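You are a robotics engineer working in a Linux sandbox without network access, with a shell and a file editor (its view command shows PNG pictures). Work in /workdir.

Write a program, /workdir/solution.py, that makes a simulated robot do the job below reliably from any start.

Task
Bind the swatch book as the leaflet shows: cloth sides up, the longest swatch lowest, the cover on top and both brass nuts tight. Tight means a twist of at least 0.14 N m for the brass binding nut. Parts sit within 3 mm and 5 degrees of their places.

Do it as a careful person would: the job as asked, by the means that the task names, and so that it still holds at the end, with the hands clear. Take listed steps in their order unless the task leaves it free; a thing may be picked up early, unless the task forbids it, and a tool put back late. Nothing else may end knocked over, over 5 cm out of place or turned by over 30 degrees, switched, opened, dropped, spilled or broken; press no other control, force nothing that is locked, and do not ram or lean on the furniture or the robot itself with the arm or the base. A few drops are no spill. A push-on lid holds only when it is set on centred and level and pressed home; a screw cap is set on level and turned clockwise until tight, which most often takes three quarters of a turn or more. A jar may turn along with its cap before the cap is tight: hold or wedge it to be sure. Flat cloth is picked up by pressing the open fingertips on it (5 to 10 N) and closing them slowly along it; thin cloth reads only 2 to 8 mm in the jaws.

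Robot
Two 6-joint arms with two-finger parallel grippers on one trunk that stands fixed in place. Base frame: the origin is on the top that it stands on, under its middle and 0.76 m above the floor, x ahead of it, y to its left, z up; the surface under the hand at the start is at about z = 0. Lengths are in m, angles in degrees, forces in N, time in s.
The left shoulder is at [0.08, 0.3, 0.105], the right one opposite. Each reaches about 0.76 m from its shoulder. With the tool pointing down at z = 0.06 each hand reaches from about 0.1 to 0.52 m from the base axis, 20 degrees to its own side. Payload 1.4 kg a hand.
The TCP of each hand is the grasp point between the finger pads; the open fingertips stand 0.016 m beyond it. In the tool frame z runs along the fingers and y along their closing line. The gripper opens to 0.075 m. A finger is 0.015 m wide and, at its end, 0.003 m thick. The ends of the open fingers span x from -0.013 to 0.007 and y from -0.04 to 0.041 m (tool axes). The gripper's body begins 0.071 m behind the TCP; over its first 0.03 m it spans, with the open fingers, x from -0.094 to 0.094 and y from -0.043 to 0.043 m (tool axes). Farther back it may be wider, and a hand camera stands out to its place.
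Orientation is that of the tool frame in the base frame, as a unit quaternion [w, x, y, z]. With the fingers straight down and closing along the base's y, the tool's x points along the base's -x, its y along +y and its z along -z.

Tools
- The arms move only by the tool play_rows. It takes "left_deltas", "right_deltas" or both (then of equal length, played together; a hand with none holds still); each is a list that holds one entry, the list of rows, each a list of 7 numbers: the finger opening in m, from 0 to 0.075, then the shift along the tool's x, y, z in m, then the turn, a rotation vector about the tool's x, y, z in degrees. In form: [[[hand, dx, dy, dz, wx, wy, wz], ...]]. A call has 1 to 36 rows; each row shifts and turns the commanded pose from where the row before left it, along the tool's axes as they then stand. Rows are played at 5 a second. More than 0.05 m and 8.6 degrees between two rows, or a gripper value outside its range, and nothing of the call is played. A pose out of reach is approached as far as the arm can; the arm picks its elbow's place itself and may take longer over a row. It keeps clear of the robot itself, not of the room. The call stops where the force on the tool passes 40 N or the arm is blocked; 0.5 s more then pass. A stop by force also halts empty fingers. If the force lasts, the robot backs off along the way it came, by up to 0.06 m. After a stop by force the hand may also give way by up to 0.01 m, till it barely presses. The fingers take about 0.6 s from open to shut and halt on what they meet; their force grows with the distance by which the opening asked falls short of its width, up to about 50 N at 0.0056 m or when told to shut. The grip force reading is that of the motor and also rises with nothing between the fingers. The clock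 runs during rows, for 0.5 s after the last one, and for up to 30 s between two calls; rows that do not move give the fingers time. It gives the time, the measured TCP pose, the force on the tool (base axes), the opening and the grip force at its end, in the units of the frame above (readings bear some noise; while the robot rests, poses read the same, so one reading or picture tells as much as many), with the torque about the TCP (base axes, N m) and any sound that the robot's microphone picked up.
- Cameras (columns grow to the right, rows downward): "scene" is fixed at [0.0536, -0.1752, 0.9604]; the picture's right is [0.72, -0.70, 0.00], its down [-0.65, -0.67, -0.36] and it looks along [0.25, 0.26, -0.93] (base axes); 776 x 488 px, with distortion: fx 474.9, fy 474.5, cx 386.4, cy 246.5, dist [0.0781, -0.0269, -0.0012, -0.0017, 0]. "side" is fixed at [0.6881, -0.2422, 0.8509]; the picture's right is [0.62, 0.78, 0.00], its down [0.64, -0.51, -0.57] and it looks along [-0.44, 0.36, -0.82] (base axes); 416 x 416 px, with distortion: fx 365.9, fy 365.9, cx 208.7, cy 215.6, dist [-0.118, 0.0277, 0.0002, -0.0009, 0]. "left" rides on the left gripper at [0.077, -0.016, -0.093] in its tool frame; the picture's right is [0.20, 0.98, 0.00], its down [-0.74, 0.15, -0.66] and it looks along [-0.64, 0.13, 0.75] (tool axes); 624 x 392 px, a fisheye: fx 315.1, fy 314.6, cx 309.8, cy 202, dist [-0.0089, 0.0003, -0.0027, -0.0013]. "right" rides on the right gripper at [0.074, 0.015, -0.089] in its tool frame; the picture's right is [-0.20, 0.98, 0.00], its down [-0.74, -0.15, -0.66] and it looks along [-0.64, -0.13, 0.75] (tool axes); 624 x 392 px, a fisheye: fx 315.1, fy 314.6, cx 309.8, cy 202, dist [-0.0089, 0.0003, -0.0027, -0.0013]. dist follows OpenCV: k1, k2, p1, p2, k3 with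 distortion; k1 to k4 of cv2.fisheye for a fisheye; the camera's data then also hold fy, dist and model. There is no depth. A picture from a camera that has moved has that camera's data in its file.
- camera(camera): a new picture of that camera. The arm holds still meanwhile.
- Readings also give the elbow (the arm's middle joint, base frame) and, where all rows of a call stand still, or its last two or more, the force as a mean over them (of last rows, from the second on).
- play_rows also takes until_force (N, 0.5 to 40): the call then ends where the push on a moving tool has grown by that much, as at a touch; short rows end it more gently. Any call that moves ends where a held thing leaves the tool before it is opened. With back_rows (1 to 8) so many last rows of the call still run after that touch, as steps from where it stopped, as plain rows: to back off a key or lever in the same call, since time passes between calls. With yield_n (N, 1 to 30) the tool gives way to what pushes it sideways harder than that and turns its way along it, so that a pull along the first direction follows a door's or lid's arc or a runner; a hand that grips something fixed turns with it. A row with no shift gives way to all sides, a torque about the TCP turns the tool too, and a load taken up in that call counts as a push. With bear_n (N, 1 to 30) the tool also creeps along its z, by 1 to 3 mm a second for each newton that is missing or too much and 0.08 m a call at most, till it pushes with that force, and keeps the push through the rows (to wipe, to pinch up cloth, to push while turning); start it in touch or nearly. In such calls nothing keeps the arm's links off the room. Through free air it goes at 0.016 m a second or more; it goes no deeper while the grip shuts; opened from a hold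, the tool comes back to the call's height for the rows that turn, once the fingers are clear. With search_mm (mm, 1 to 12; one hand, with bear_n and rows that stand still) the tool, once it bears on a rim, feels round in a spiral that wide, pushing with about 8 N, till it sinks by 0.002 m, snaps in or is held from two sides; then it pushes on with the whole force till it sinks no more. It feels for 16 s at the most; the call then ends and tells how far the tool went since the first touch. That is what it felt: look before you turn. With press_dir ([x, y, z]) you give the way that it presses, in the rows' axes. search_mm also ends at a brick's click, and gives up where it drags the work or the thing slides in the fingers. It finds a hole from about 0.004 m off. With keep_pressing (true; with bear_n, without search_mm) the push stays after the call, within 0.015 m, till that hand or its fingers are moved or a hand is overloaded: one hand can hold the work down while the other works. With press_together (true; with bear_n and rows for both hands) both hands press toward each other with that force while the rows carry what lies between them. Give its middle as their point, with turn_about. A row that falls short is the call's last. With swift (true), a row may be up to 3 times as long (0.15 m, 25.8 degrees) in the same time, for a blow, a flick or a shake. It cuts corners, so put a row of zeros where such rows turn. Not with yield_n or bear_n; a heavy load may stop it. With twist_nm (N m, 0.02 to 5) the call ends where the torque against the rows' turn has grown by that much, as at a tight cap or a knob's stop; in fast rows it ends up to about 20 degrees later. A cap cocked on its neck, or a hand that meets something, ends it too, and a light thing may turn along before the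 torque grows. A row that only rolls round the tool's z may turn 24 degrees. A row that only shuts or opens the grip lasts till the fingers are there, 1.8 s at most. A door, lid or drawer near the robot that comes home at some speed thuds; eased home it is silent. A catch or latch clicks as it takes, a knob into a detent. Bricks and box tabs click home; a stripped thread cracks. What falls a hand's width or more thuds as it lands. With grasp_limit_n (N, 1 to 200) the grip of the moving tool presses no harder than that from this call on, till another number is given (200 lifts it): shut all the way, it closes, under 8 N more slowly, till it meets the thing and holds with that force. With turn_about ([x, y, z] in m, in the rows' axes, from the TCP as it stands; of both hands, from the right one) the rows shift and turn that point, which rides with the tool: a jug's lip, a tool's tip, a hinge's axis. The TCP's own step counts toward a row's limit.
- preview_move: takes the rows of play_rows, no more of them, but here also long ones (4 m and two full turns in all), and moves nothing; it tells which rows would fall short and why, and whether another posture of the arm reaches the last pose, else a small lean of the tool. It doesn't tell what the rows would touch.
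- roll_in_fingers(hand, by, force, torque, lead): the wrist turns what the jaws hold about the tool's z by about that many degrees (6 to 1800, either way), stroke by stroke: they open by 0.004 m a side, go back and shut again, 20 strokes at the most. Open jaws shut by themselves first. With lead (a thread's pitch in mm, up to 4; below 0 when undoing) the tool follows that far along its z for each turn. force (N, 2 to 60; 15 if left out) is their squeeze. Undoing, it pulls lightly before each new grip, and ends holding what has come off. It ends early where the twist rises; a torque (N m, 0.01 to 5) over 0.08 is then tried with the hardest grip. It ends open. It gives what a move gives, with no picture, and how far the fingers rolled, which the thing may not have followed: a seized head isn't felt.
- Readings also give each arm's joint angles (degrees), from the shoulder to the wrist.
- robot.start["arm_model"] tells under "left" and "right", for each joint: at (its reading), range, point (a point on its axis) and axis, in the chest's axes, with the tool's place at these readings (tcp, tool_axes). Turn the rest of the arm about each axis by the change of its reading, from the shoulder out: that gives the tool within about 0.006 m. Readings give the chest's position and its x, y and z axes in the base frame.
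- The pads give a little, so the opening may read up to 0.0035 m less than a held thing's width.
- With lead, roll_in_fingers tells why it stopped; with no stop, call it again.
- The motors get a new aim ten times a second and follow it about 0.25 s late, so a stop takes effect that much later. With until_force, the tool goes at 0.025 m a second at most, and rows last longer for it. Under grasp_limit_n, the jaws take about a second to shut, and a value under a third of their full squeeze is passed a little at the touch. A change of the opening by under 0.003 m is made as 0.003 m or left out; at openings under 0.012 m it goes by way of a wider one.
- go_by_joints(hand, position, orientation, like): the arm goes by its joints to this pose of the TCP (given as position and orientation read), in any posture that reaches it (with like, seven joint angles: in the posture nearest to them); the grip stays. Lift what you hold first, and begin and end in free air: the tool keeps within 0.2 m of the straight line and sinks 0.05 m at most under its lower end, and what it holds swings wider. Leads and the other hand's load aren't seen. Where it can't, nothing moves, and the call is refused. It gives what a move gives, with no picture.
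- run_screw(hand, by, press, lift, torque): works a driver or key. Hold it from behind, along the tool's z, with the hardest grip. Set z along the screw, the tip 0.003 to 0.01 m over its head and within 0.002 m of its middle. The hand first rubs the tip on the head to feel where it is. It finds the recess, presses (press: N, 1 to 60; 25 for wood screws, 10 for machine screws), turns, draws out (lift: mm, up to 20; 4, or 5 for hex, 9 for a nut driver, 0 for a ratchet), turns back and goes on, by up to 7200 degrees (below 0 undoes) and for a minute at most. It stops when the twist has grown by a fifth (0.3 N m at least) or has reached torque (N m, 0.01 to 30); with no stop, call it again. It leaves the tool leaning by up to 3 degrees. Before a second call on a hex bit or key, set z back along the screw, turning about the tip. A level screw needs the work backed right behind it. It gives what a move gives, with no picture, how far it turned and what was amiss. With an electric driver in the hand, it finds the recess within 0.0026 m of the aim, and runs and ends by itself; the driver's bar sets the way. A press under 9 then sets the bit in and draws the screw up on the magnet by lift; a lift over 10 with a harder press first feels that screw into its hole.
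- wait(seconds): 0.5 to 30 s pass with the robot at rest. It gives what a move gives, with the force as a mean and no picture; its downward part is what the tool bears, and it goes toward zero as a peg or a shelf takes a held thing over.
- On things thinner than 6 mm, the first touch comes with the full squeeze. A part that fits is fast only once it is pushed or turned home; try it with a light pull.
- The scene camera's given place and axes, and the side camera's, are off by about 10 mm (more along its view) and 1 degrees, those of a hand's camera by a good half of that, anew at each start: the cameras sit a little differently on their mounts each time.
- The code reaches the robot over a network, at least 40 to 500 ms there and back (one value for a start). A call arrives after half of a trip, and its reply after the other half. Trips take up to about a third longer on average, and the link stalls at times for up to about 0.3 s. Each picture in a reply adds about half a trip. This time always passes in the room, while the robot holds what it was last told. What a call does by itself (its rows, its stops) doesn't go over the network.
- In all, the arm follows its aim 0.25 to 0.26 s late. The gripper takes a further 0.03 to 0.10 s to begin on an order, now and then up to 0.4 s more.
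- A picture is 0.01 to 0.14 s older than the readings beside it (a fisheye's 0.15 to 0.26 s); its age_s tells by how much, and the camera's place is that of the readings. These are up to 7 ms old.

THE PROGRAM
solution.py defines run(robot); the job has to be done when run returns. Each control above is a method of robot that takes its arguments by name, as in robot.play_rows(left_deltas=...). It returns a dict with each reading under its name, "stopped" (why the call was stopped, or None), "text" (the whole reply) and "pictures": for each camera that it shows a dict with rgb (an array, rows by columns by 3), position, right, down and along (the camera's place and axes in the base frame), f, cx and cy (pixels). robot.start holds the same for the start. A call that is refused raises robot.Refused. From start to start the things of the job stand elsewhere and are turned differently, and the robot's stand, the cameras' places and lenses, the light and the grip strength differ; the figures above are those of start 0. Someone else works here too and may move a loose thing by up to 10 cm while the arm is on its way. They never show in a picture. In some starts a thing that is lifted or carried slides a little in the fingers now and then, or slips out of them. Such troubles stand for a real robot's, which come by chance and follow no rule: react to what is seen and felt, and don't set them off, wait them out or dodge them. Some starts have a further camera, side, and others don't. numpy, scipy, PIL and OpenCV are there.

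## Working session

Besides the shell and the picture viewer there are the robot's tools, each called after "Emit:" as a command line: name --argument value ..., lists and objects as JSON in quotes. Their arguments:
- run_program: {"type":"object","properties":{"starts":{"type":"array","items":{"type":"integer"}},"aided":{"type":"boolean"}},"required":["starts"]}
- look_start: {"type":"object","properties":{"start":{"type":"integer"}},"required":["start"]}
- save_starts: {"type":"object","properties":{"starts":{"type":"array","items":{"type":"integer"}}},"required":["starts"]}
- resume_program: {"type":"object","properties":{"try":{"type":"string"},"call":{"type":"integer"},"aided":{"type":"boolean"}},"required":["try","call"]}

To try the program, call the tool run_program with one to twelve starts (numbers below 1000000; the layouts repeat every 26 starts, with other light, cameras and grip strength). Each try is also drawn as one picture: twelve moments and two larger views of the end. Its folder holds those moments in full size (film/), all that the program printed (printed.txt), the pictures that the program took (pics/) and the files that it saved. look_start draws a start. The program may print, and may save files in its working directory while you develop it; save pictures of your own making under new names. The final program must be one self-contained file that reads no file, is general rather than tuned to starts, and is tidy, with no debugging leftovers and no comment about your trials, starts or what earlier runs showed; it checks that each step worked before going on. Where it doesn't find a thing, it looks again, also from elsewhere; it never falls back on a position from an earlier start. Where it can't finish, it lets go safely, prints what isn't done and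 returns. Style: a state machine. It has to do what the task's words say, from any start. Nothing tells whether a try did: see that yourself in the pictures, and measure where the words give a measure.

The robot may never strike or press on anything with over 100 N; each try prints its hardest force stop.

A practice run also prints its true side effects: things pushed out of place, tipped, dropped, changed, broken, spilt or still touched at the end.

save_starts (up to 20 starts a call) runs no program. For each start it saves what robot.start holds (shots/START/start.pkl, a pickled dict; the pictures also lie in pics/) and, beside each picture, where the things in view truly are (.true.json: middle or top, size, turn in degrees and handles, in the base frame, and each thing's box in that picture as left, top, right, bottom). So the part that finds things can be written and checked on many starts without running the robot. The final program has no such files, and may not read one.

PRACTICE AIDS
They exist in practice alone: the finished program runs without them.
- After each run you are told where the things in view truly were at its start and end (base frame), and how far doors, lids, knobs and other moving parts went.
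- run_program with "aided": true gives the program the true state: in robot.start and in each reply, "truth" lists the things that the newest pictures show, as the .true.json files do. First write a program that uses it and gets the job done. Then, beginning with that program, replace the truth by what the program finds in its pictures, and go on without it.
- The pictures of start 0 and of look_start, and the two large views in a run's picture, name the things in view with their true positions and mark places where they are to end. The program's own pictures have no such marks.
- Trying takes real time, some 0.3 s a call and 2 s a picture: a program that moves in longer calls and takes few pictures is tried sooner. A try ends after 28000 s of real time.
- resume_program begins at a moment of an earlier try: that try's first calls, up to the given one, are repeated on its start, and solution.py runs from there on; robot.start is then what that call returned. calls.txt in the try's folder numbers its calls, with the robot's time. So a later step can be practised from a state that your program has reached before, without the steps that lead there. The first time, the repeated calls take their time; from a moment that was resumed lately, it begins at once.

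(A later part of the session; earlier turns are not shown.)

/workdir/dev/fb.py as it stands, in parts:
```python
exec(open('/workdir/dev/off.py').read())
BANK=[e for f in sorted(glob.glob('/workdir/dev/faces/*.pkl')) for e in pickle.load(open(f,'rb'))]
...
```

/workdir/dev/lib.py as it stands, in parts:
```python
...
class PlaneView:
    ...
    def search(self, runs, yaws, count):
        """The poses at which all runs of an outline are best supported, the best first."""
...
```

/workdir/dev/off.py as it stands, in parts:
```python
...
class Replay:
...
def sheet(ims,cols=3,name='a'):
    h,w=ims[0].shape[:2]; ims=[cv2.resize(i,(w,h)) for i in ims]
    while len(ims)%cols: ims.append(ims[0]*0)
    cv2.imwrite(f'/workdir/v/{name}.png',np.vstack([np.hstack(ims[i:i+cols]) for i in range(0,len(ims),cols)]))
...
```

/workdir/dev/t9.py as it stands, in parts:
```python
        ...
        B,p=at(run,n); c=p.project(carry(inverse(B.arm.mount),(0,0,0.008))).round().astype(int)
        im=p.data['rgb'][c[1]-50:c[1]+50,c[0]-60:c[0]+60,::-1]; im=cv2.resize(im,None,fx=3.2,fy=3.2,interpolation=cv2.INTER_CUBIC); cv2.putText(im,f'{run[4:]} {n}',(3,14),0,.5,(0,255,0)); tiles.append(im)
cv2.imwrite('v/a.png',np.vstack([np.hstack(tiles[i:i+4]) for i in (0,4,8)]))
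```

Emit:
run_program --starts '[167,191,178,41,174,80]' --aided true

```text
start 167: the program ran to its end; ended at 1011 s after 473 calls; force stops 0; side effects: none; picture: runs/043_start167/film.png
truly, at the start (base frame, m): blue canvas swatch middle [0.388, -0.115, 0.015], turned -87.0 degrees; beige canvas swatch middle [0.201, 0.34, 0.015], turned -86.0 degrees; green canvas swatch middle [0.455, 0.359, 0.015], turned -86.0 degrees; yellow canvas swatch middle [0.218, -0.124, 0.015], turned -87.0 degrees; red canvas swatch middle [0.286, 0.346, 0.015], turned -86.0 degrees; grey canvas swatch middle [0.473, -0.11, 0.015], turned -87.0 degrees; teal canvas swatch middle [0.303, -0.119, 0.015], turned -87.0 degrees; orange canvas swatch middle [0.37, 0.353, 0.015], turned -86.0 degrees; swatch book cover middle [0.385, 0.109, 0.015], turned -102.0 degrees; brass binding nut middle [0.325, -0.014, 0.007], turned 49.0 degrees; brass binding nut middle [0.37, 0.196, 0.007], turned 87.0 degrees; rain hood middle [0.36, -0.35, 0.016], turned 0.0 degrees; swatch rest middle [0.327, 0.35, 0.007], turned -86.0 degrees; knurled hood nut middle [0.5, -0.44, 0.012], turned 0.0 degrees; cracked louver middle [0.23, -0.36, 0.017], turned 0.0 degrees; cover pole middle [0.38, -0.5, 0.099], turned 0.0 degrees
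truly, at the end (base frame, m): blue canvas swatch middle [0.278, 0.113, 0.013], turned -90.0 degrees; beige canvas swatch middle [0.278, 0.117, 0.017], turned -90.0 degrees; green canvas swatch middle [0.28, 0.124, 0.021], turned -88.0 degrees; yellow canvas swatch middle [0.333, 0.16, 0.014], turned -92.0 degrees; red canvas swatch middle [0.286, 0.346, 0.015], turned -86.0 degrees; grey canvas swatch middle [0.473, -0.11, 0.015], turned -87.0 degrees; teal canvas swatch middle [0.303, -0.119, 0.015], turned -87.0 degrees; orange canvas swatch middle [0.37, 0.353, 0.015], turned -86.0 degrees; swatch book cover middle [0.389, 0.109, 0.015], turned -100.0 degrees; brass binding nut middle [0.325, -0.014, 0.007], turned 49.0 degrees; brass binding nut middle [0.371, 0.198, 0.007], turned 88.0 degrees; scrap tray middle [0.215, -0.51, 0.014], turned 0.0 degrees; cracked louver middle [0.23, -0.36, 0.017], turned 0.0 degrees; cover pole middle [0.38, -0.5, 0.099], turned 0.0 degrees; swatch rest middle [0.327, 0.35, 0.007], turned -86.0 degrees; rain hood middle [0.36, -0.35, 0.016], turned 0.0 degrees
Setback with the swatch of 164 mm: it is not in the fingers as it should be
Setback with the swatch of 164 mm: it is not in its place
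Setback with the swatch of 164 mm: the fingers did not close on it
Setback with the swatch of 164 mm: the fingers did not close on it
Setback with the swatch of 153 mm: it is not in the fingers as it should be
Setback with the swatch of 153 mm: it is not in its place
Setback with the swatch of 153 mm: the left arm was stopped: stopped in row 6 (left hand): the held thing left the tool; the commanded pose is now the measured one
Setback with the swatch of 142 mm: it is not in the fingers as it should be
Setback with the swatch of 142 mm: it is not in its place
Setback with the swatch of 142 mm: the fingers did not close on it
Setback with the swatch of 142 mm: the fingers did not close on it
Setback with the swatch of 142 mm: the left arm was stopped: stopped in row 7 (left hand): the held thing left the tool; the commanded pose is now the measured one
Setback with the swatch of 142 mm: it is not where it was seen
Setback with the swatch of 142 mm: it is not where it was seen
Setback with the swatch of 142 mm: it is not where it was seen
Setback with the swatch of 142 mm: it is not where it was seen
Not done: the swatch of 142 mm, the swatch of 131 mm, the swatch of 120 mm, the swatch of 109 mm, the swatch of 98 mm, the cover, the first nut, the second nut

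start 191: the program ran to its end; ended at 2050 s after 1062 calls; force stops 0; side effects: none; picture: runs/043_start191/film.png
truly, at the start (base frame, m): blue canvas swatch middle [0.351, -0.155, 0.015], turned -67.0 degrees; beige canvas swatch middle [0.184, 0.321, 0.015], turned -100.0 degrees; green canvas swatch middle [0.436, 0.278, 0.015], turned -100.0 degrees; yellow canvas swatch middle [0.195, -0.222, 0.015], turned -67.0 degrees; red canvas swatch middle [0.268, 0.307, 0.015], turned -100.0 degrees; grey canvas swatch middle [0.429, -0.121, 0.015], turned -67.0 degrees; teal canvas swatch middle [0.273, -0.189, 0.015], turned -67.0 degrees; orange canvas swatch middle [0.352, 0.292, 0.015], turned -100.0 degrees; swatch book cover middle [0.416, 0.088, 0.015], turned -80.0 degrees; brass binding nut middle [0.538, 0.357, 0.007], turned -94.0 degrees; brass binding nut middle [0.382, 0.165, 0.007], turned 130.0 degrees; swatch rest middle [0.309, 0.3, 0.007], turned -100.0 degrees; rain hood middle [0.36, -0.4, 0.016], turned 0.0 degrees; swatch rest middle [0.311, -0.172, 0.007], turned -67.0 degrees; cracked louver middle [0.23, -0.41, 0.017], turned 0.0 degrees; swatch rest middle [0.416, 0.088, 0.007], turned -80.0 degrees
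truly, at the end (base frame, m): blue canvas swatch middle [0.28, 0.063, 0.013], turned -89.0 degrees; beige canvas swatch middle [0.28, 0.069, 0.017], turned -89.0 degrees; green canvas swatch middle [0.28, 0.075, 0.021], turned -89.0 degrees; yellow canvas swatch middle [0.28, 0.08, 0.025], turned -89.0 degrees; red canvas swatch middle [0.279, 0.086, 0.029], turned -89.0 degrees; grey canvas swatch middle [0.279, 0.091, 0.033], turned -89.0 degrees; teal canvas swatch middle [0.279, 0.096, 0.037], turned -89.0 degrees; orange canvas swatch middle [0.279, 0.101, 0.041], turned -89.0 degrees; swatch book cover middle [0.149, 0.126, 0.002], turned -90.0 degrees; brass binding nut middle [0.538, 0.357, 0.007], turned -94.0 degrees; brass binding nut middle [0.382, 0.165, 0.007], turned 130.0 degrees; cracked louver middle [0.23, -0.41, 0.017], turned 0.0 degrees; scrap tray middle [0.215, -0.56, 0.014], turned 0.0 degrees; cover pole middle [0.38, -0.55, 0.099], turned 0.0 degrees; rain hood middle [0.36, -0.4, 0.016], turned 0.0 degrees; swatch rest middle [0.309, 0.3, 0.007], turned -100.0 degrees
t where it was seen
Setback with the swatch of 164 mm: the left arm was stopped: stopped in row 5 (left hand): the held thing left the tool; the commanded pose is now the measured one
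Setback with the swatch of 153 mm: it is not in the fingers as it should be
Setback with the swatch of 153 mm: it is not in its place
Setback with the swatch of 153 mm: the right arm was stopped: stopped in row 3 (right hand): the held thing left the tool; the commanded pose is now the measured one
Setback with the swatch of 153 mm: the right arm was stopped: stopped in row 8 (right hand): the held thing left the tool; the commanded pose is now the measured one
Setback with the swatch of 142 mm: it is not in the fingers as it should be
Setback with the swatch of 142 mm: it is not in its place
Setback with the swatch of 142 mm: the fingers did not close on it
Setback with the swatch of 142 mm: the fingers did not close on it
Setback with the swatch of 142 mm: the fingers did not close on it
Setback with the swatch of 131 mm: it is not in the fingers as it should be
Setback with the swatch of 131 mm: it is not in its place
Setback with the swatch of 131 mm: the right arm was stopped: stopped in row 3 (right hand): the held thing left the tool; the commanded pose is now the measured one
Setback with the swatch of 131 mm: the right arm was stopped: stopped in row 3 (right hand): the held thing left the tool; the commanded pose is now the measured one
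Setback with the swatch of 131 mm: the right arm was stopped: stopped in row 8 (right hand): the held thing left the tool; the commanded pose is now the measured one
Setback with the swatch of 120 mm: it is not in the fingers as it should be
Setback with the swatch of 120 mm: it is not in its place
Setback with the swatch of 120 mm: the fingers did not close on it
Setback with the swatch of 120 mm: the fingers did not close on it
Setback with the swatch of 120 mm: it is not where it was seen
Setback with the swatch of 109 mm: it is not in the fingers as it should be
Setback with the swatch of 109 mm: it is not in its place
Setback with the swatch of 109 mm: a finger came down on something
Setback with the swatch of 98 mm: it is not in the fingers as it should be
Setback with the swatch of 98 mm: it is not in its place
Setback with the cover: it is not in the fingers as it should be
Setback with the cover: it is not in its place
Setback with the cover: the fingers did not close on it
Not done: the cover, the first nut, the second nut

start 178: the program ran to its end; ended at 1568 s after 734 calls; force stops 0; side effects: none; picture: runs/043_start178/film.png
truly, at the start (base frame, m): blue canvas swatch middle [0.371, -0.209, 0.015], turned -83.0 degrees; beige canvas swatch middle [0.237, 0.333, 0.015], turned -98.0 degrees; green canvas swatch middle [0.49, 0.299, 0.015], turned -98.0 degrees; yellow canvas swatch middle [0.202, -0.23, 0.015], turned -83.0 degrees; red canvas swatch middle [0.322, 0.322, 0.015], turned -98.0 degrees; grey canvas swatch middle [0.455, -0.199, 0.015], turned -83.0 degrees; teal canvas swatch middle [0.287, -0.22, 0.015], turned -83.0 degrees; orange canvas swatch middle [0.406, 0.311, 0.015], turned -98.0 degrees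; swatch book cover middle [0.433, 0.012, 0.015], turned -109.0 degrees; brass binding nut middle [0.131, -0.037, 0.007], turned -41.0 degrees; brass binding nut middle [0.401, 0.142, 0.007], turned 25.0 degrees; swatch rest middle [0.363, 0.316, 0.007], turned -98.0 degrees; rain hood middle [0.36, -0.4, 0.016], turned 0.0 degrees; swatch rest middle [0.328, -0.215, 0.007], turned -83.0 degrees; cracked louver middle [0.23, -0.41, 0.017], turned 0.0 degrees; knurled hood nut middle [0.5, -0.49, 0.012], turned 0.0 degrees
truly, at the end (base frame, m): blue canvas swatch middle [0.279, 0.063, 0.013], turned -90.0 degrees; beige canvas swatch middle [0.279, 0.069, 0.017], turned -91.0 degrees; green canvas swatch middle [0.279, 0.075, 0.021], turned -92.0 degrees; yellow canvas swatch middle [0.279, 0.081, 0.025], turned -90.0 degrees; red canvas swatch middle [0.279, 0.086, 0.029], turned -90.0 degrees; grey canvas swatch middle [0.279, 0.091, 0.033], turned -90.0 degrees; teal canvas swatch middle [0.28, 0.097, 0.037], turned -90.0 degrees; orange canvas swatch middle [0.28, 0.102, 0.041], turned -89.0 degrees; swatch book cover middle [0.147, 0.126, 0.002], turned -90.0 degrees; brass binding nut middle [0.131, -0.037, 0.007], turned -41.0 degrees; brass binding nut middle [0.401, 0.142, 0.007], turned 25.0 degrees; cracked louver middle [0.23, -0.41, 0.017], turned 0.0 degrees; scrap tray middle [0.215, -0.56, 0.014], turned 0.0 degrees; rain hood middle [0.36, -0.4, 0.016], turned 0.0 degrees; cover pole middle [0.38, -0.55, 0.099], turned 0.0 degrees; swatch rest middle [0.363, 0.316, 0.007], turned -98.0 degrees
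Setback with the swatch of 164 mm: it is not in the fingers as it should be
Setback with the swatch of 164 mm: it is not in its place
Setback with the swatch of 153 mm: it is not in the fingers as it should be
Setback with the swatch of 153 mm: it is not in its place
Setback with the swatch of 142 mm: it is not in the fingers as it should be
Setback with the swatch of 142 mm: it is not in its place
Setback with the swatch of 131 mm: it is not in the fingers as it should be
Setback with the swatch of 131 mm: it is not in its place
Setback with the swatch of 120 mm: the left arm was stopped: stopped in row 2 (left hand): the held thing left the tool; the commanded pose is now the measured one
Setback with the swatch of 120 mm: it is not in its place
Setback with the swatch of 109 mm: it is not in the fingers as it should be
Setback with the swatch of 109 mm: it is not in its place
Setback with the swatch of 98 mm: it is not in the fingers as it should be
Setback with the swatch of 98 mm: it is not in its place
Setback with the cover: it is not in the fingers as it should be
Setback with the cover: it is not in its place
Setback with the cover: it is not where it was seen
Setback with the cover: it is not where it was seen
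Setback with the cover: the left arm was stopped: it fell short
Not done: the cover, the first nut, the second nut

start 41: the program ran to its end; ended at 1016 s after 576 calls; force stops 0; side effects: none; picture: runs/043_start41/film.png
truly, at the start (base frame, m): blue canvas swatch middle [0.382, -0.133, 0.015], turned -93.0 degrees; beige canvas swatch middle [0.242, 0.407, 0.015], turned -106.0 degrees; green canvas swatch middle [0.488, 0.339, 0.015], turned -106.0 degrees; yellow canvas swatch middle [0.212, -0.123, 0.015], turned -93.0 degrees; red canvas swatch middle [0.324, 0.385, 0.015], turned -106.0 degrees; grey canvas swatch middle [0.467, -0.137, 0.015], turned -93.0 degrees; teal canvas swatch middle [0.297, -0.128, 0.015], turned -93.0 degrees; orange canvas swatch middle [0.406, 0.362, 0.015], turned -106.0 degrees; swatch book cover middle [0.396, 0.154, 0.015], turned -61.0 degrees; brass binding nut middle [0.204, 0.025, 0.007], turned 32.0 degrees; brass binding nut middle [0.386, 0.252, 0.007], turned -92.0 degrees; rain hood middle [0.36, -0.35, 0.016], turned 0.0 degrees; swatch rest middle [0.364, 0.373, 0.007], turned -106.0 degrees; swatch rest middle [0.396, 0.154, 0.007], turned -61.0 degrees; cracked louver middle [0.23, -0.36, 0.017], turned 0.0 degrees; swatch rest middle [0.339, -0.13, 0.007], turned -93.0 degrees
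truly, at the end (base frame, m): blue canvas swatch middle [0.28, 0.113, 0.013], turned -89.0 degrees; beige canvas swatch middle [0.28, 0.119, 0.017], turned -89.0 degrees; green canvas swatch middle [0.279, 0.125, 0.021], turned -89.0 degrees; yellow canvas swatch middle [0.279, 0.13, 0.025], turned -89.0 degrees; red canvas swatch middle [0.279, 0.135, 0.029], turned -90.0 degrees; grey canvas swatch middle [0.279, 0.141, 0.033], turned -90.0 degrees; teal canvas swatch middle [0.279, 0.147, 0.037], turned -89.0 degrees; orange canvas swatch middle [0.279, 0.152, 0.041], turned -90.0 degrees; swatch book cover middle [0.148, 0.125, 0.002], turned -90.0 degrees; brass binding nut middle [0.204, 0.025, 0.007], turned 32.0 degrees; brass binding nut middle [0.386, 0.252, 0.007], turned -92.0 degrees; scrap tray middle [0.215, -0.51, 0.014], turned 0.0 degrees; cracked louver middle [0.23, -0.36, 0.017], turned 0.0 degrees; cover pole middle [0.38, -0.5, 0.099], turned 0.0 degrees; rain hood middle [0.36, -0.35, 0.016], turned 0.0 degrees; swatch rest middle [0.364, 0.373, 0.007], turned -106.0 degrees
Setback with the swatch of 164 mm: it is not in the fingers as it should be
Setback with the swatch of 164 mm: it is not in its place
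Setback with the swatch of 153 mm: it is not in the fingers as it should be
Setback with the swatch of 153 mm: it is not in its place
Setback with the swatch of 142 mm: it is not in the fingers as it should be
Setback with the swatch of 142 mm: it is not in its place
Setback with the swatch of 131 mm: it is not in the fingers as it should be
Setback with the swatch of 131 mm: it is not in its place
Setback with the swatch of 120 mm: it is not in the fingers as it should be
Setback with the swatch of 120 mm: it is not in its place
Setback with the swatch of 109 mm: it is not in the fingers as it should be
Setback with the swatch of 109 mm: it is not in its place
Setback with the swatch of 98 mm: it is not in the fingers as it should be
Setback with the swatch of 98 mm: it is not in its place
Setback with the cover: it is not in the fingers as it should be
Setback with the cover: it is not in its place
Not done: the cover, the first nut, the second nut

start 174: the program ran to its end; ended at 1312 s after 724 calls; force stops 0; side effects: none; picture: runs/043_start174/film.png
truly, at the start (base frame, m): blue canvas swatch middle [0.301, -0.103, 0.015], turned -105.0 degrees; beige canvas swatch middle [0.166, 0.386, 0.015], turned -91.0 degrees; green canvas swatch middle [0.421, 0.383, 0.015], turned -91.0 degrees; yellow canvas swatch middle [0.137, -0.06, 0.015], turned -105.0 degrees; red canvas swatch middle [0.251, 0.385, 0.015], turned -91.0 degrees; grey canvas swatch middle [0.383, -0.124, 0.015], turned -105.0 degrees; teal canvas swatch middle [0.219, -0.082, 0.015], turned -105.0 degrees; orange canvas swatch middle [0.336, 0.384, 0.015], turned -91.0 degrees; swatch book cover middle [0.427, 0.204, 0.015], turned -89.0 degrees; brass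 binding nut middle [0.184, 0.208, 0.007], turned 9.0 degrees; brass binding nut middle [0.483, -0.15, 0.007], turned 104.0 degrees; rain hood middle [0.36, -0.3, 0.016], turned 0.0 degrees; swatch rest middle [0.427, 0.204, 0.007], turned -89.0 degrees; swatch rest middle [0.293, 0.385, 0.007], turned -91.0 degrees; cover pole middle [0.38, -0.45, 0.099], turned 0.0 degrees; knurled hood nut middle [0.5, -0.39, 0.012], turned 0.0 degrees
truly, at the end (base frame, m): blue canvas swatch middle [0.28, 0.162, 0.013], turned -89.0 degrees; beige canvas swatch middle [0.279, 0.168, 0.017], turned -90.0 degrees; green canvas swatch middle [0.279, 0.173, 0.021], turned -90.0 degrees; yellow canvas swatch middle [0.279, 0.178, 0.025], turned -90.0 degrees; red canvas swatch middle [0.279, 0.184, 0.029], turned -90.0 degrees; grey canvas swatch middle [0.279, 0.189, 0.033], turned -90.0 degrees; teal canvas swatch middle [0.279, 0.194, 0.037], turned -90.0 degrees; orange canvas swatch middle [0.279, 0.201, 0.041], turned -90.0 degrees; swatch book cover middle [0.151, 0.12, 0.002], turned -90.0 degrees; brass binding nut middle [0.184, 0.208, 0.007], turned 9.0 degrees; brass binding nut middle [0.483, -0.15, 0.007], turned 104.0 degrees; scrap tray middle [0.215, -0.46, 0.014], turned 0.0 degrees; cracked louver middle [0.23, -0.31, 0.017], turned 0.0 degrees; swatch rest middle [0.293, 0.385, 0.007], turned -91.0 degrees; cover pole middle [0.38, -0.45, 0.099], turned 0.0 degrees; rain hood middle [0.36, -0.3, 0.016], turned 0.0 degrees
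Setback with the swatch of 164 mm: it is not in the fingers as it should be
Setback with the swatch of 164 mm: it is not in its place
Setback with the swatch of 153 mm: it is not in the fingers as it should be
Setback with the swatch of 153 mm: it is not in its place
Setback with the swatch of 142 mm: it is not in the fingers as it should be
Setback with the swatch of 142 mm: it is not in its place
Setback with the swatch of 131 mm: it is not in the fingers as it should be
Setback with the swatch of 131 mm: it is not in its place
Setback with the swatch of 131 mm: the left arm was stopped: stopped in row 7 (left hand): the held thing left the tool; the commanded pose is now the measured one
Setback with the swatch of 120 mm: it is not in the fingers as it should be
Setback with the swatch of 120 mm: it is not in its place
Setback with the swatch of 109 mm: it is not in the fingers as it should be
Setback with the swatch of 109 mm: it is not in its place
Setback with the swatch of 98 mm: it is not in the fingers as it should be
Setback with the swatch of 98 mm: it is not in its place
Setback with the cover: it is not in the fingers as it should be
Setback with the cover: it is not in its place
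Not done: the cover, the first nut, the second nut

start 80: the program ran to its end; ended at 1443 s after 795 calls; force stops 0; side effects: none; picture: runs/043_start80/film.png
truly, at the start (base frame, m): blue canvas swatch middle [0.314, -0.108, 0.015], turned -87.0 degrees; beige canvas swatch middle [0.172, 0.369, 0.015], turned -89.0 degrees; green canvas swatch middle [0.427, 0.373, 0.015], turned -89.0 degrees; yellow canvas swatch middle [0.144, -0.115, 0.015], turned -87.0 degrees; red canvas swatch middle [0.257, 0.37, 0.015], turned -89.0 degrees; grey canvas swatch middle [0.399, -0.104, 0.015], turned -87.0 degrees; teal canvas swatch middle [0.229, -0.112, 0.015], turned -87.0 degrees; orange canvas swatch middle [0.342, 0.371, 0.015], turned -89.0 degrees; swatch book cover middle [0.436, 0.123, 0.015], turned -106.0 degrees; brass binding nut middle [0.441, -0.012, 0.007], turned 2.0 degrees; brass binding nut middle [0.415, 0.205, 0.007], turned -3.0 degrees; rain hood middle [0.36, -0.3, 0.016], turned 0.0 degrees; swatch rest middle [0.299, 0.371, 0.007], turned -89.0 degrees; cover pole middle [0.38, -0.45, 0.099], turned 0.0 degrees; knurled hood nut middle [0.5, -0.39, 0.012], turned 0.0 degrees; cracked louver middle [0.23, -0.31, 0.017], turned 0.0 degrees
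truly, at the end (base frame, m): blue canvas swatch middle [0.28, 0.161, 0.013], turned -90.0 degrees; beige canvas swatch middle [0.278, 0.168, 0.017], turned -90.0 degrees; green canvas swatch middle [0.278, 0.173, 0.021], turned -90.0 degrees; yellow canvas swatch middle [0.278, 0.178, 0.025], turned -90.0 degrees; red canvas swatch middle [0.278, 0.183, 0.029], turned -90.0 degrees; grey canvas swatch middle [0.278, 0.188, 0.033], turned -90.0 degrees; teal canvas swatch middle [0.278, 0.194, 0.037], turned -90.0 degrees; orange canvas swatch middle [0.279, 0.201, 0.041], turned -91.0 degrees; swatch book cover middle [0.151, 0.121, 0.002], turned -90.0 degrees; brass binding nut middle [0.441, -0.012, 0.007], turned 2.0 degrees; brass binding nut middle [0.415, 0.205, 0.007], turned -3.0 degrees; scrap tray middle [0.215, -0.46, 0.014], turned 0.0 degrees; cracked louver middle [0.23, -0.31, 0.017], turned 0.0 degrees; swatch rest middle [0.299, 0.371, 0.007], turned -89.0 degrees; cover pole middle [0.38, -0.45, 0.099], turned 0.0 degrees; rain hood middle [0.36, -0.3, 0.016], turned 0.0 degrees
Setback with the swatch of 164 mm: it is not in the fingers as it should be
Setback with the swatch of 164 mm: it is not in its place
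Setback with the swatch of 153 mm: it is not in the fingers as it should be
Setback with the swatch of 153 mm: it is not in its place
Setback with the swatch of 142 mm: it is not in the fingers as it should be
Setback with the swatch of 142 mm: it is not in its place
Setback with the swatch of 131 mm: it is not in the fingers as it should be
Setback with the swatch of 131 mm: it is not in its place
Setback with the swatch of 120 mm: it is not in the fingers as it should be
Setback with the swatch of 120 mm: it is not in its place
Setback with the swatch of 120 mm: it is not where it was seen
Setback with the swatch of 109 mm: it is not in the fingers as it should be
Setback with the swatch of 109 mm: it is not in its place
Setback with the swatch of 98 mm: it is not in the fingers as it should be
Setback with the swatch of 98 mm: it is not in its place
Setback with the cover: it is not in the fingers as it should be
Setback with the cover: it is not in its place
Setback with the cover: it is not where it was seen
Setback with the cover: it is not where it was seen
Setback with the cover: it is not where it was seen
Setback with the cover: it is not where it was seen
Setback with the cover: it is not where it was seen
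Setback with the cover: it is not where it was seen
Not done: the cover, the first nut, the second nut
```

```bash
cd /workdir; for s in 167 191 178 41 174 80; do echo == $s; grep -a "HARNESS: rec\|^END" runs/043_start$s/log.txt | sed 's/HARNESS: recovered drop //' | tr '\n' ';'; echo; echo "web plans: $(awk '/ plan /{w=/by web/} / grasp /{if(w)n++} END{print n}' runs/043_start$s/log.txt)"; done
```

```text
== 167
1 after 4 setbacks;2 after 3 setbacks;END 1010.6 473 previews 64 todo 8;
web plans: 3
== 191
1 after 6 setbacks;2 after 4 setbacks;3 after 5 setbacks;4 after 5 setbacks;5 after 5 setbacks;6 after 3 setbacks;7 after 2 setbacks;8 after 3 setbacks;END 2049.5 1062 previews 170 todo 3;
web plans: 11
== 178
1 after 2 setbacks;2 after 2 setbacks;3 after 2 setbacks;4 after 2 setbacks;5 after 2 setbacks;6 after 2 setbacks;7 after 2 setbacks;8 after 5 setbacks;END 1567.7 734 previews 95 todo 3;
web plans: 5
== 41
1 after 2 setbacks;2 after 2 setbacks;3 after 2 setbacks;4 after 2 setbacks;5 after 2 setbacks;6 after 2 setbacks;7 after 2 setbacks;8 after 2 setbacks;END 1015.6 576 previews 60 todo 3;
web plans: 2
== 174
1 after 2 setbacks;2 after 2 setbacks;3 after 2 setbacks;4 after 3 setbacks;5 after 2 setbacks;6 after 2 setbacks;7 after 2 setbacks;8 after 2 setbacks;END 1311.8 724 previews 103 todo 3;
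web plans: 7
== 80
1 after 2 setbacks;2 after 2 setbacks;3 after 2 setbacks;4 after 2 setbacks;5 after 3 setbacks;6 after 2 setbacks;7 after 2 setbacks;8 after 8 setbacks;END 1443.0 795 previews 101 todo 3;
web plans: 7
```

```bash
cd /workdir && cat > /tmp/web.py <<'EOF'
import re,sys,glob
for f in sorted(glob.glob(f'/workdir/runs/{sys.argv[1]}_*/log.txt')):
    L=open(f).read().split('\n'); plan=''
    for i,l in enumerate(L):
        if ' plan ' in l: plan=l
        if ' grasp [' in l and 'by web' in plan:
            out='OK'; m=''
            for k in L[i+1:i+40]:
                if 'measure' in k and not m: m=k
                if 'SETBACK' in k: out=k.strip()[8:60]; st=cur if 'cur' in dir() else ''; break
                if ' choose [' in k: break
            stage=[k.split()[2] for k in L[i:i+40][:[j for j,k in enumerate(L[i:i+40]) if 'SETBACK' in k or ' choose [' in k][0]] if re.match(r' *[\d.]+ #',k)][-1]
            p=re.search(r'plan (\w+).*\) (\w \d+)',plan)
            print(f.split('/')[-2][4:],l.split()[1],l.split()[3],p[1],p[2],re.sub(r'spine.*(hole 0:\S+ hole 1:\S+).* TRUE',r'\1 T',m.strip()[8:]),stage,out)
EOF
python3 /tmp/web.py 043
```

```text
start167 #152 [1] left S 20 (314.1 135.5 13.6 yaw -90.0 tilt 18.1 0.1) hole 0:16/20 hole 1:18/20 T(315 136 14 yaw -90 tilt 19) set_down OK
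start167 #299 [3] left S 30 (318.9 142.2 16.1 yaw -89.1 tilt 31.5 0.4) hole 0:20/20 hole 1:19/20 T(319 143 17 yaw -90 tilt 33) grasp the fingers did not close on it
start167 #318 [3] left S 30 (322.0 148.9 15.5 yaw -88.5 tilt 29.4 0.7) hole 0:19/20 hole 1:20/20 T(322 149 16 yaw -89 tilt 31) grasp the fingers did not close on it
start174 #136 [2] left S 30 (318.3 184.8 14.8 yaw -90.7 tilt 27.8 -0.4) hole 0:11/20 hole 1:20/20 T(318 184 15 yaw -90 tilt 29) set_down OK
start174 #216 [3] left S 30 (323.4 176.5 15.4 yaw -90.6 tilt 28.8 -0.3) hole 0:20/20 hole 1:19/20 T(324 176 16 yaw -90 tilt 30) set_down OK
start174 #292 [4] left S 20 (340.6 183.0 7.4 yaw -89.6 tilt 12.3 -0.1) hole 0:20/20 hole 1:20/20 T(340 182 8 yaw -89 tilt 12) set_down OK
start174 #409 [5] left S 30 (328.2 174.6 17.4 yaw -90.3 tilt 33.4 -0.3) hole 0:17/20 hole 1:15/20 T(329 175 18 yaw -90 tilt 36) set_down OK
start174 #501 [6] left S 20 (336.8 184.8 8.4 yaw -88.1 tilt 13.2 -0.3) hole 0:20/20 hole 1:19/20 T(336 185 9 yaw -88 tilt 13) set_down OK
start174 #579 [7] left S 40 (323.1 189.2 21.8 yaw -90.2 tilt 42.6 -0.2) hole 0:18/20 hole 1:16/20 T(325 188 22 yaw -89 tilt 48) set_down OK
start174 #676 [8] left S 20 (363.0 221.3 1.8 yaw -87.5 tilt 0.0 0.0) hole 0:20/20 hole 1:20/20 T(363 220 2 yaw -87 tilt 180) set_down OK
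start178 #248 [4] left S 30 (326.5 95.6 17.1 yaw -90.1 tilt 32.3 0.0) hole 0:19/20 hole 1:14/20 T(326 96 17 yaw -90 tilt 34) set_down OK
start178 #354 [5] left S 30 (331.9 72.0 18.2 yaw -89.5 tilt 33.8 0.2) hole 0:16/20 hole 1:12/20 T(330 74 18 yaw -90 tilt 36) set_down OK
start178 #434 [6] right S 20 (217.8 125.6 7.9 yaw -90.6 tilt -10.8 -0.5) hole 0:17/20 hole 1:20/20 T(219 124 8 yaw -90 tilt 12) set_down OK
start178 #551 [7] left S 20 (339.2 79.9 8.7 yaw -90.6 tilt 13.6 0.2) hole 0:20/20 hole 1:20/20 T(336 81 8 yaw -91 tilt 13) set_down OK
start178 #685 [8] left S 20 (344.3 100.0 7.3 yaw -93.6 tilt 11.9 0.0) hole 0:20/20 hole 1:20/20 T(342 100 8 yaw -94 tilt 11) set_down OK
start191 #153 [1] left S 20 (207.1 114.3 2.6 yaw -88.4 tilt -0.0 -0.1) hole 0:11/20 hole 1:11/20 T(207 116 2 yaw -89 tilt 0) grasp the fingers did not close on it
start191 #195 [1] left S 20 (209.2 122.6 2.3 yaw -89.4 tilt -0.1 -0.2) hole 0:10/20 hole 1:13/20 T(209 124 2 yaw -90 tilt 0) grasp the left arm was stopped: stopped in row 5 (left han
start191 #221 [1] right S 20 (206.9 125.7 1.5 yaw -90.0 tilt -3.8 0.7) hole 0:18/20 hole 1:20/20 T(208 126 2 yaw -90 tilt 0) set_down OK
start191 #310 [2] right S 20 (219.2 72.8 7.9 yaw -87.3 tilt -11.8 -0.2) hole 0:20/20 hole 1:19/20 T(223 72 9 yaw -88 tilt 13) grasp the right arm was stopped: stopped in row 3 (right h
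start191 #331 [2] right S 20 (218.5 74.6 8.0 yaw -88.0 tilt -12.0 -0.4) hole 0:18/20 hole 1:20/20 T(223 74 8 yaw -88 tilt 13) set_down the right arm was stopped: stopped in row 8 (right h
start191 #510 [3] left S 20 (212.4 120.8 4.9 yaw -88.2 tilt -5.4 -0.3) hole 0:19/20 hole 1:17/20 T(211 122 5 yaw -89 tilt 6) set_down OK
start191 #593 [4] right S 20 (224.6 68.0 9.0 yaw -89.8 tilt -14.4 -0.4) hole 0:20/20 hole 1:20/20 T(227 70 9 yaw -90 tilt 15) grasp the right arm was stopped: stopped in row 3 (right h
start191 #614 [4] right S 20 (223.7 69.8 8.6 yaw -89.9 tilt -13.9 -0.6) hole 0:20/20 hole 1:20/20 T(226 72 9 yaw -90 tilt 14) grasp the right arm was stopped: stopped in row 3 (right h
start191 #632 [4] right S 20 (223.6 71.4 8.5 yaw -89.9 tilt -13.6 -0.5) hole 0:20/20 hole 1:20/20 T(226 74 9 yaw -90 tilt 14) set_down the right arm was stopped: stopped in row 8 (right h
start191 #900 [7] left S 40 (332.6 96.2 19.0 yaw -89.0 tilt 36.6 0.5) hole 0:19/20 hole 1:20/20 T(332 98 19 yaw -90 tilt 40) set_down OK
start191 #1013 [8] left S 20 (382.3 104.7 1.7 yaw -90.6 tilt 0.0 0.0) hole 0:19/20 hole 1:17/20 T(380 106 2 yaw -92 tilt 0) set_down OK
start41 #447 [7] left S 20 (337.3 132.5 16.0 yaw -87.7 tilt -3.5 -2.9) hole 0:8/8 hole 1:5/5 T(336 134 16 yaw -89 tilt 5) set_down OK
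start41 #530 [8] left S 30 (334.9 121.7 14.1 yaw -88.2 tilt 28.1 0.5) hole 0:17/20 hole 1:19/20 T(332 122 15 yaw -89 tilt 29) set_down OK
start80 #134 [2] left S 20 (342.3 193.7 7.2 yaw -87.8 tilt 11.7 -0.1) hole 0:19/20 hole 1:20/20 T(341 193 8 yaw -88 tilt 12) set_down OK
start80 #210 [3] left S 30 (326.7 202.5 14.7 yaw -89.5 tilt 28.0 0.1) hole 0:20/20 hole 1:19/20 T(325 202 15 yaw -90 tilt 29) set_down OK
start80 #289 [4] left S 20 (336.3 198.6 8.6 yaw -89.2 tilt 16.4 0.1) hole 0:20/20 hole 1:20/20 T(334 199 10 yaw -90 tilt 16) set_down OK
start80 #387 [5] left S 20 (335.2 206.3 8.7 yaw -88.7 tilt 16.4 0.1) hole 0:16/20 hole 1:17/20 T(334 206 10 yaw -89 tilt 16) set_down OK
start80 #467 [6] left S 20 (335.8 187.2 8.7 yaw -90.3 tilt 15.7 -0.2) hole 0:19/20 hole 1:19/20 T(335 188 9 yaw -90 tilt 16) set_down OK
start80 #548 [7] left S 20 (333.8 204.5 9.0 yaw -89.6 tilt 16.2 -0.0) hole 0:20/20 hole 1:20/20 T(333 204 10 yaw -90 tilt 16) set_down OK
start80 #747 [8] left S 20 (334.7 200.3 8.4 yaw -90.8 tilt 15.9 -0.3) hole 0:20/20 hole 1:18/20 T(334 200 9 yaw -91 tilt 16) set_down OK
```

```bash
cd /workdir && awk '/HARNESS: drop 3/{f=1} f' runs/043_start167/log.txt | grep -v "settled\|  book \|  flat \|choose" | sed 's/spine.*hole 0/hole 0/' | cut -c1-170 | head -70; echo =====; awk '/HARNESS: drop 8/{f=1} f' runs/043_start80/log.txt | grep -v "settled\|  book \|choose\|recover" | sed 's/spine.*hole 0/hole 0/' | cut -c1-170 | head -60
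```

```text
HARNESS: drop 3 the swatch of 142 mm from [-16.0 38.4 54.6 | -0.6 0.3 0.4]
 514.4 #283 recover [3] left
 516.8 #285 inspect [3] left
    seen 143@(318,177,19,-90)
    seen 
  SETBACK it is not in its place
 522.5 #289 recover [3] left
    plan left (318.0 177.2 19.3 yaw -89.6 tilt 31.5 -0.3) S 30 by web over 0
 530.2 #294 approach [3] left
    seen 142@(319,178,20,-89)
    measure (318.5 143.9 17.4 yaw -89.5 tilt 32.0 -0.1) hole 0:18/20 hole 1:16/20 end:12/14 TRUE(319 143 17 yaw -90 tilt 33)
    plan left (319.3 177.9 19.4 yaw -89.5 tilt 32.0 -0.1) S 30 by web over 0
 535.9 #299 grasp [3] left
    measure (318.9 142.2 16.1 yaw -89.1 tilt 31.5 0.4) hole 0:20/20 hole 1:19/20 end:13/14 TRUE(319 143 17 yaw -90 tilt 33)
  SETBACK the fingers did not close on it
 555.2 #307 recover [3] left
    seen 141@(321,182,18,-89)
    plan left (320.8 182.3 18.3 yaw -88.9 tilt 29.8 0.7) S 30 by web over 0
 558.8 #313 approach [3] left
    seen 142@(322,183,18,-89)
    measure (321.2 148.9 16.1 yaw -88.9 tilt 29.8 0.5) hole 0:18/20 hole 1:18/20 end:12/14 TRUE(322 149 16 yaw -89 tilt 31)
    plan left (321.6 183.0 17.9 yaw -88.9 tilt 29.8 0.5) S 30 by web over 0
 567.0 #318 grasp [3] left
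    measure (322.0 148.9 15.5 yaw -88.5 tilt 29.4 0.7) hole 0:19/20 hole 1:20/20 end:13/14 TRUE(322 149 16 yaw -89 tilt 31)
  SETBACK the fingers did not close on it
 586.3 #326 recover [3] left
    seen 142@(324,193,17,-88) 131@(283,375,16,-86)
    plan left (323.9 193.2 17.0 yaw -87.8 tilt 28.1 1.3) R -21  over 0
 590.0 #330 approach [3] left
    seen 142@(325,195,16,-88)
    measure (325.3 160.6 14.0 yaw -88.0 tilt 27.7 0.8) hole 0:15/20 hole 1:18/20 end:13/14 TRUE(325 160 15 yaw -88 tilt 29)
    plan left (325.1 194.6 15.9 yaw -88.0 tilt 27.7 0.8) R -21  over 0
 599.3 #333 grasp [3] left
    measure (325.2 159.9 13.7 yaw -88.1 tilt 27.1 0.8) hole 0:18/20 hole 1:17/20 end:14/14 TRUE(325 160 15 yaw -88 tilt 29)
    ! 340 play_rows {} stopped in row 7 (left hand): the held thing left the tool; the commanded pose is now the measured one
  SETBACK the left arm was stopped: stopped in row 7 (left hand): the held thing left the tool; the commanded pose is now the measured one
 615.3 #340 recover [3] left
    seen 
 617.4 #343 survey [3] left
    seen 118@(462,-80,22,-87) 110@(298,-96,19,-87) 0@(323,-12,10,0)
    seen 86@(383,121,22,-98)
    seen 0@(369,199,10,-0)
    seen 132@(282,375,13,-85) 98@(368,366,15,-86)
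    seen 
    seen 98@(368,364,13,-86)
    seen 0@(370,198,7,-0)
    seen 
    seen 
    seen 
    seen 
    seen 
    plan left (282.0 375.4 17.0 yaw -85.5 tilt 0.0 0.0) S 0  over 0
 698.3 #368 approach [3] right
    seen 130@(284,377,17,-86) 96@(369,367,18,-87)
    seen 130@(283,375,15,-86)
  SETBACK it is not where it was seen
 713.6 #372 recover [3] left
    seen 128@(284,375,16,-86)
 717.1 #375 survey [3] left
    seen 119@(462,-78,21,-87) 109@(298,-94,19,-87) 0@(326,-13,7,-0)
    seen 
    seen 86@(386,121,18,-99) 0@(371,200,8,-0)
    seen 131@(281,377,13,-86) 98@(367,367,14,-86)
    seen 
    seen 130@(281,375,15,-86)
    seen 86@(384,116,17,-100)
    seen 
    seen 
    seen 
    seen 
=====
HARNESS: drop 8 the cover from [8.8 33.0 34.9 | -0.6 0.5 3.3]
1044.9 #610 inspect [8] left
    flat False hole 0:15/20 hole 1:11/20 end:10/14 [-1.2 -0.4 -0.4 | -0.0 0.1 -0.7] TRUE(334 200 9 yaw -91 tilt 16)
    flat False hole 0:11/20 hole 1:9/20 end:6/14 [-0.2 -1.5 -0.2 | -0.0 0.0 0.2] TRUE(334 200 9 yaw -91 tilt 16)
    seen 
    seen 
1050.9 #614 press [8] left
1066.0 #617 inspect [8] left
    flat False hole 0:15/20 hole 1:10/20 end:9/14 [-1.2 -0.3 -0.3 | -0.0 0.1 -0.6] TRUE(334 200 9 yaw -91 tilt 16)
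    flat False hole 0:15/20 hole 1:11/20 end:10/14 [0.3 -0.1 -0.2 | 0.0 -0.0 -1.1] TRUE(334 200 9 yaw -91 tilt 16)
    seen 
    seen 
1072.6 #621 press [8] left
1088.0 #624 inspect [8] left
    flat False hole 0:7/20 hole 1:13/20 end:4/14 [-0.1 -0.2 -0.0 | 0.0 0.0 -0.4] TRUE(334 200 9 yaw -91 tilt 16)
    flat False hole 0:15/20 hole 1:12/20 end:10/14 [0.2 -0.1 -0.3 | -0.0 -0.0 -1.1] TRUE(334 200 9 yaw -91 tilt 16)
    seen 80@(330,210,30,-92)
    seen 
  SETBACK it is not in its place
    plan left (397.4 123.0 17.0 yaw 78.7 tilt 0.0 0.0) S 0  over 0
1101.7 #631 approach [8] left
    seen 
    seen 
  SETBACK it is not where it was seen
    plan left (414.9 160.1 35.4 yaw -105.7 tilt 2.2 -0.9) S 0  over 0
1113.2 #638 approach [8] left
    seen 
    seen 
  SETBACK it is not where it was seen
    seen 
    plan left (358.8 128.0 17.0 yaw -104.0 tilt 0.0 0.0) S 0  over 0
1128.7 #646 approach [8] left
    seen 
    seen 
  SETBACK it is not where it was seen
    seen 
1141.5 #653 survey [8] left
    seen 0@(438,-10,8,0)
    seen 
    seen 0@(411,207,10,0)
    seen 0@(418,29,33,0)
    seen 
    seen 87@(558,400,39,-4)
    plan left (557.9 399.6 17.0 yaw -3.6 tilt 0.0 0.0) S 21 via stopover over 0
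1171.0 #668 approach [8] left
    seen 
    seen 
  SETBACK it is not where it was seen
    seen 
1183.6 #675 survey [8] left
    seen 0@(439,-10,10,-0)
    seen 
    seen 0@(413,207,9,0)
    seen 
    seen 0@(418,32,35,0)
    seen 
    seen 
    seen 
    seen 0@(422,-54,32,-0)
    seen 
```

```bash
cd /workdir && python3 - <<'EOF'
exec(open('/workdir/dev/off.py').read())
ims=[]
for run,ns in (('043_start167',(301,309,335,342,350,363)),('043_start80',(611,613,748)),('043_start174',(665,674,678))):
    R=Replay(run)
    for n in ns:
        n=min(k for k in R.files if k>=n); im=cv2.resize(cv2.imread(R.files[n]),(624,392)); cv2.putText(im,f"{run[4:]} {n}",(10,30),0,0.8,(0,255,255),2); ims.append(im)
sheet(ims,3)
EOF
grep -a "settled" runs/043_start167/log.txt | tail -4; awk '/HARNESS: drop 8/{f=1} f' runs/043_start178/log.txt | grep -v "settled\|  book \|choose\|recover\|flat" | sed 's/spine.*hole 0/hole 0/' | cut -c1-150 | head -50
```

```text
    settled [-0.3 -0.2 -0.8 | 0.1 -0.3 -0.1] trim [ 0.09  0.25  1.34 -1.42  0.09  0.21]
    settled [0.3 -0.4 -0.4 | 0.1 -0.2 0.0] trim [ 0.1   0.52  0.89 -1.04  0.22  0.16]
    settled [-0.1 0.1 0.1 | -0.0 0.0 -0.1] trim [ 0.04  0.36  0.86 -1.07  0.28  0.22]
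    settled [5.0 2.6 -6.8 | 0.3 1.2 0.3] trim [ 0.22  0.79  1.5  -1.5   1.11  0.66]
HARNESS: drop 8 the cover from [17.9 52.8 40.6 | -1.0 0.1 3.2]
1318.4 #618 inspect [8] left
    seen 
    seen 
1325.9 #622 press [8] left
1341.8 #625 inspect [8] left
    seen 
    seen 
1348.9 #629 press [8] left
1364.3 #632 inspect [8] left
    seen 
    seen 
  SETBACK it is not in its place
    seen 
    plan left (399.0 26.8 17.0 yaw -109.3 tilt 0.0 0.0) S 0  over 0
1380.5 #640 approach [8] left
    seen 
  SETBACK it is not where it was seen
    seen 
    plan left (265.7 -21.2 17.0 yaw 90.2 tilt 0.0 0.0) R 0 via stopover over 0
1394.7 #648 approach [8] left
    seen 
    seen 
  SETBACK it is not where it was seen
    seen 
1412.2 #655 survey [8] left
    seen 
    seen 0@(136,-39,12,-0) 0@(406,144,11,0)
    seen 87@(349,102,-7,-90)
    plan left (349.4 102.0 17.0 yaw -90.0 tilt 0.0 0.0) S 0  over 0
1428.7 #662 approach [8] left
    seen 87@(345,105,7,-94)
    measure (345.1 97.5 3.9 yaw -94.0 tilt 11.1 1.2) hole 0:12/20 hole 1:19/20 end:14/14 TRUE(342 100 8 yaw -94 tilt 11)
    plan left (345.9 104.0 5.7 yaw -94.0 tilt 11.1 1.2) S 0 via stopover over 0
1436.0 #667 grasp [8] left
    measure (344.4 98.7 5.3 yaw -93.8 tilt 11.2 0.4) hole 0:18/20 hole 1:20/20 end:14/14 TRUE(342 100 8 yaw -94 tilt 11)
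  SETBACK the left arm was stopped: it fell short
    plan left (345.9 104.0 5.7 yaw -94.0 tilt 11.1 1.2) S 0 via stopover over 0
1453.5 #675 approach [8] left
    seen 87@(343,106,9,-94)
    measure (342.3 99.7 7.5 yaw -94.0 tilt 11.7 -0.2) hole 0:20/20 hole 1:20/20 end:14/14 TRUE(342 100 8 yaw -94 tilt 11)
    plan left (343.2 106.1 9.3 yaw -94.0 tilt 11.7 -0.2) S 20 by web over 0
1457.1 #680 approach [8] left
    seen 86@(345,107,12,-94)
    measure (344.2 99.6 8.1 yaw -93.8 tilt 11.7 -0.3) hole 0:20/20 hole 1:20/20 end:14/14 TRUE(342 100 8 yaw -94 tilt 11)
    plan left (345.1 106.1 10.0 yaw -93.8 tilt 11.7 -0.3) S 20 by web over 0
1465.4 #685 grasp [8] left
    measure (344.3 100.0 7.3 yaw -93.6 tilt 11.9 0.0) hole 0:20/20 hole 1:20/20 end:9/9 TRUE(342 100 8 yaw -94 tilt 11)
1492.3 #695 set_down [8] left
    held  [-0.1 -0.3 0.3 | -0.9 0.7 0.2] at [7.6 64.1 33.9 | -12.7 0.2 -4.1] hole 0:6/8 hole 1:5/10 end:14/14 op 39.5 TRUE(343 100 79 yaw -94 tilt 12)
```

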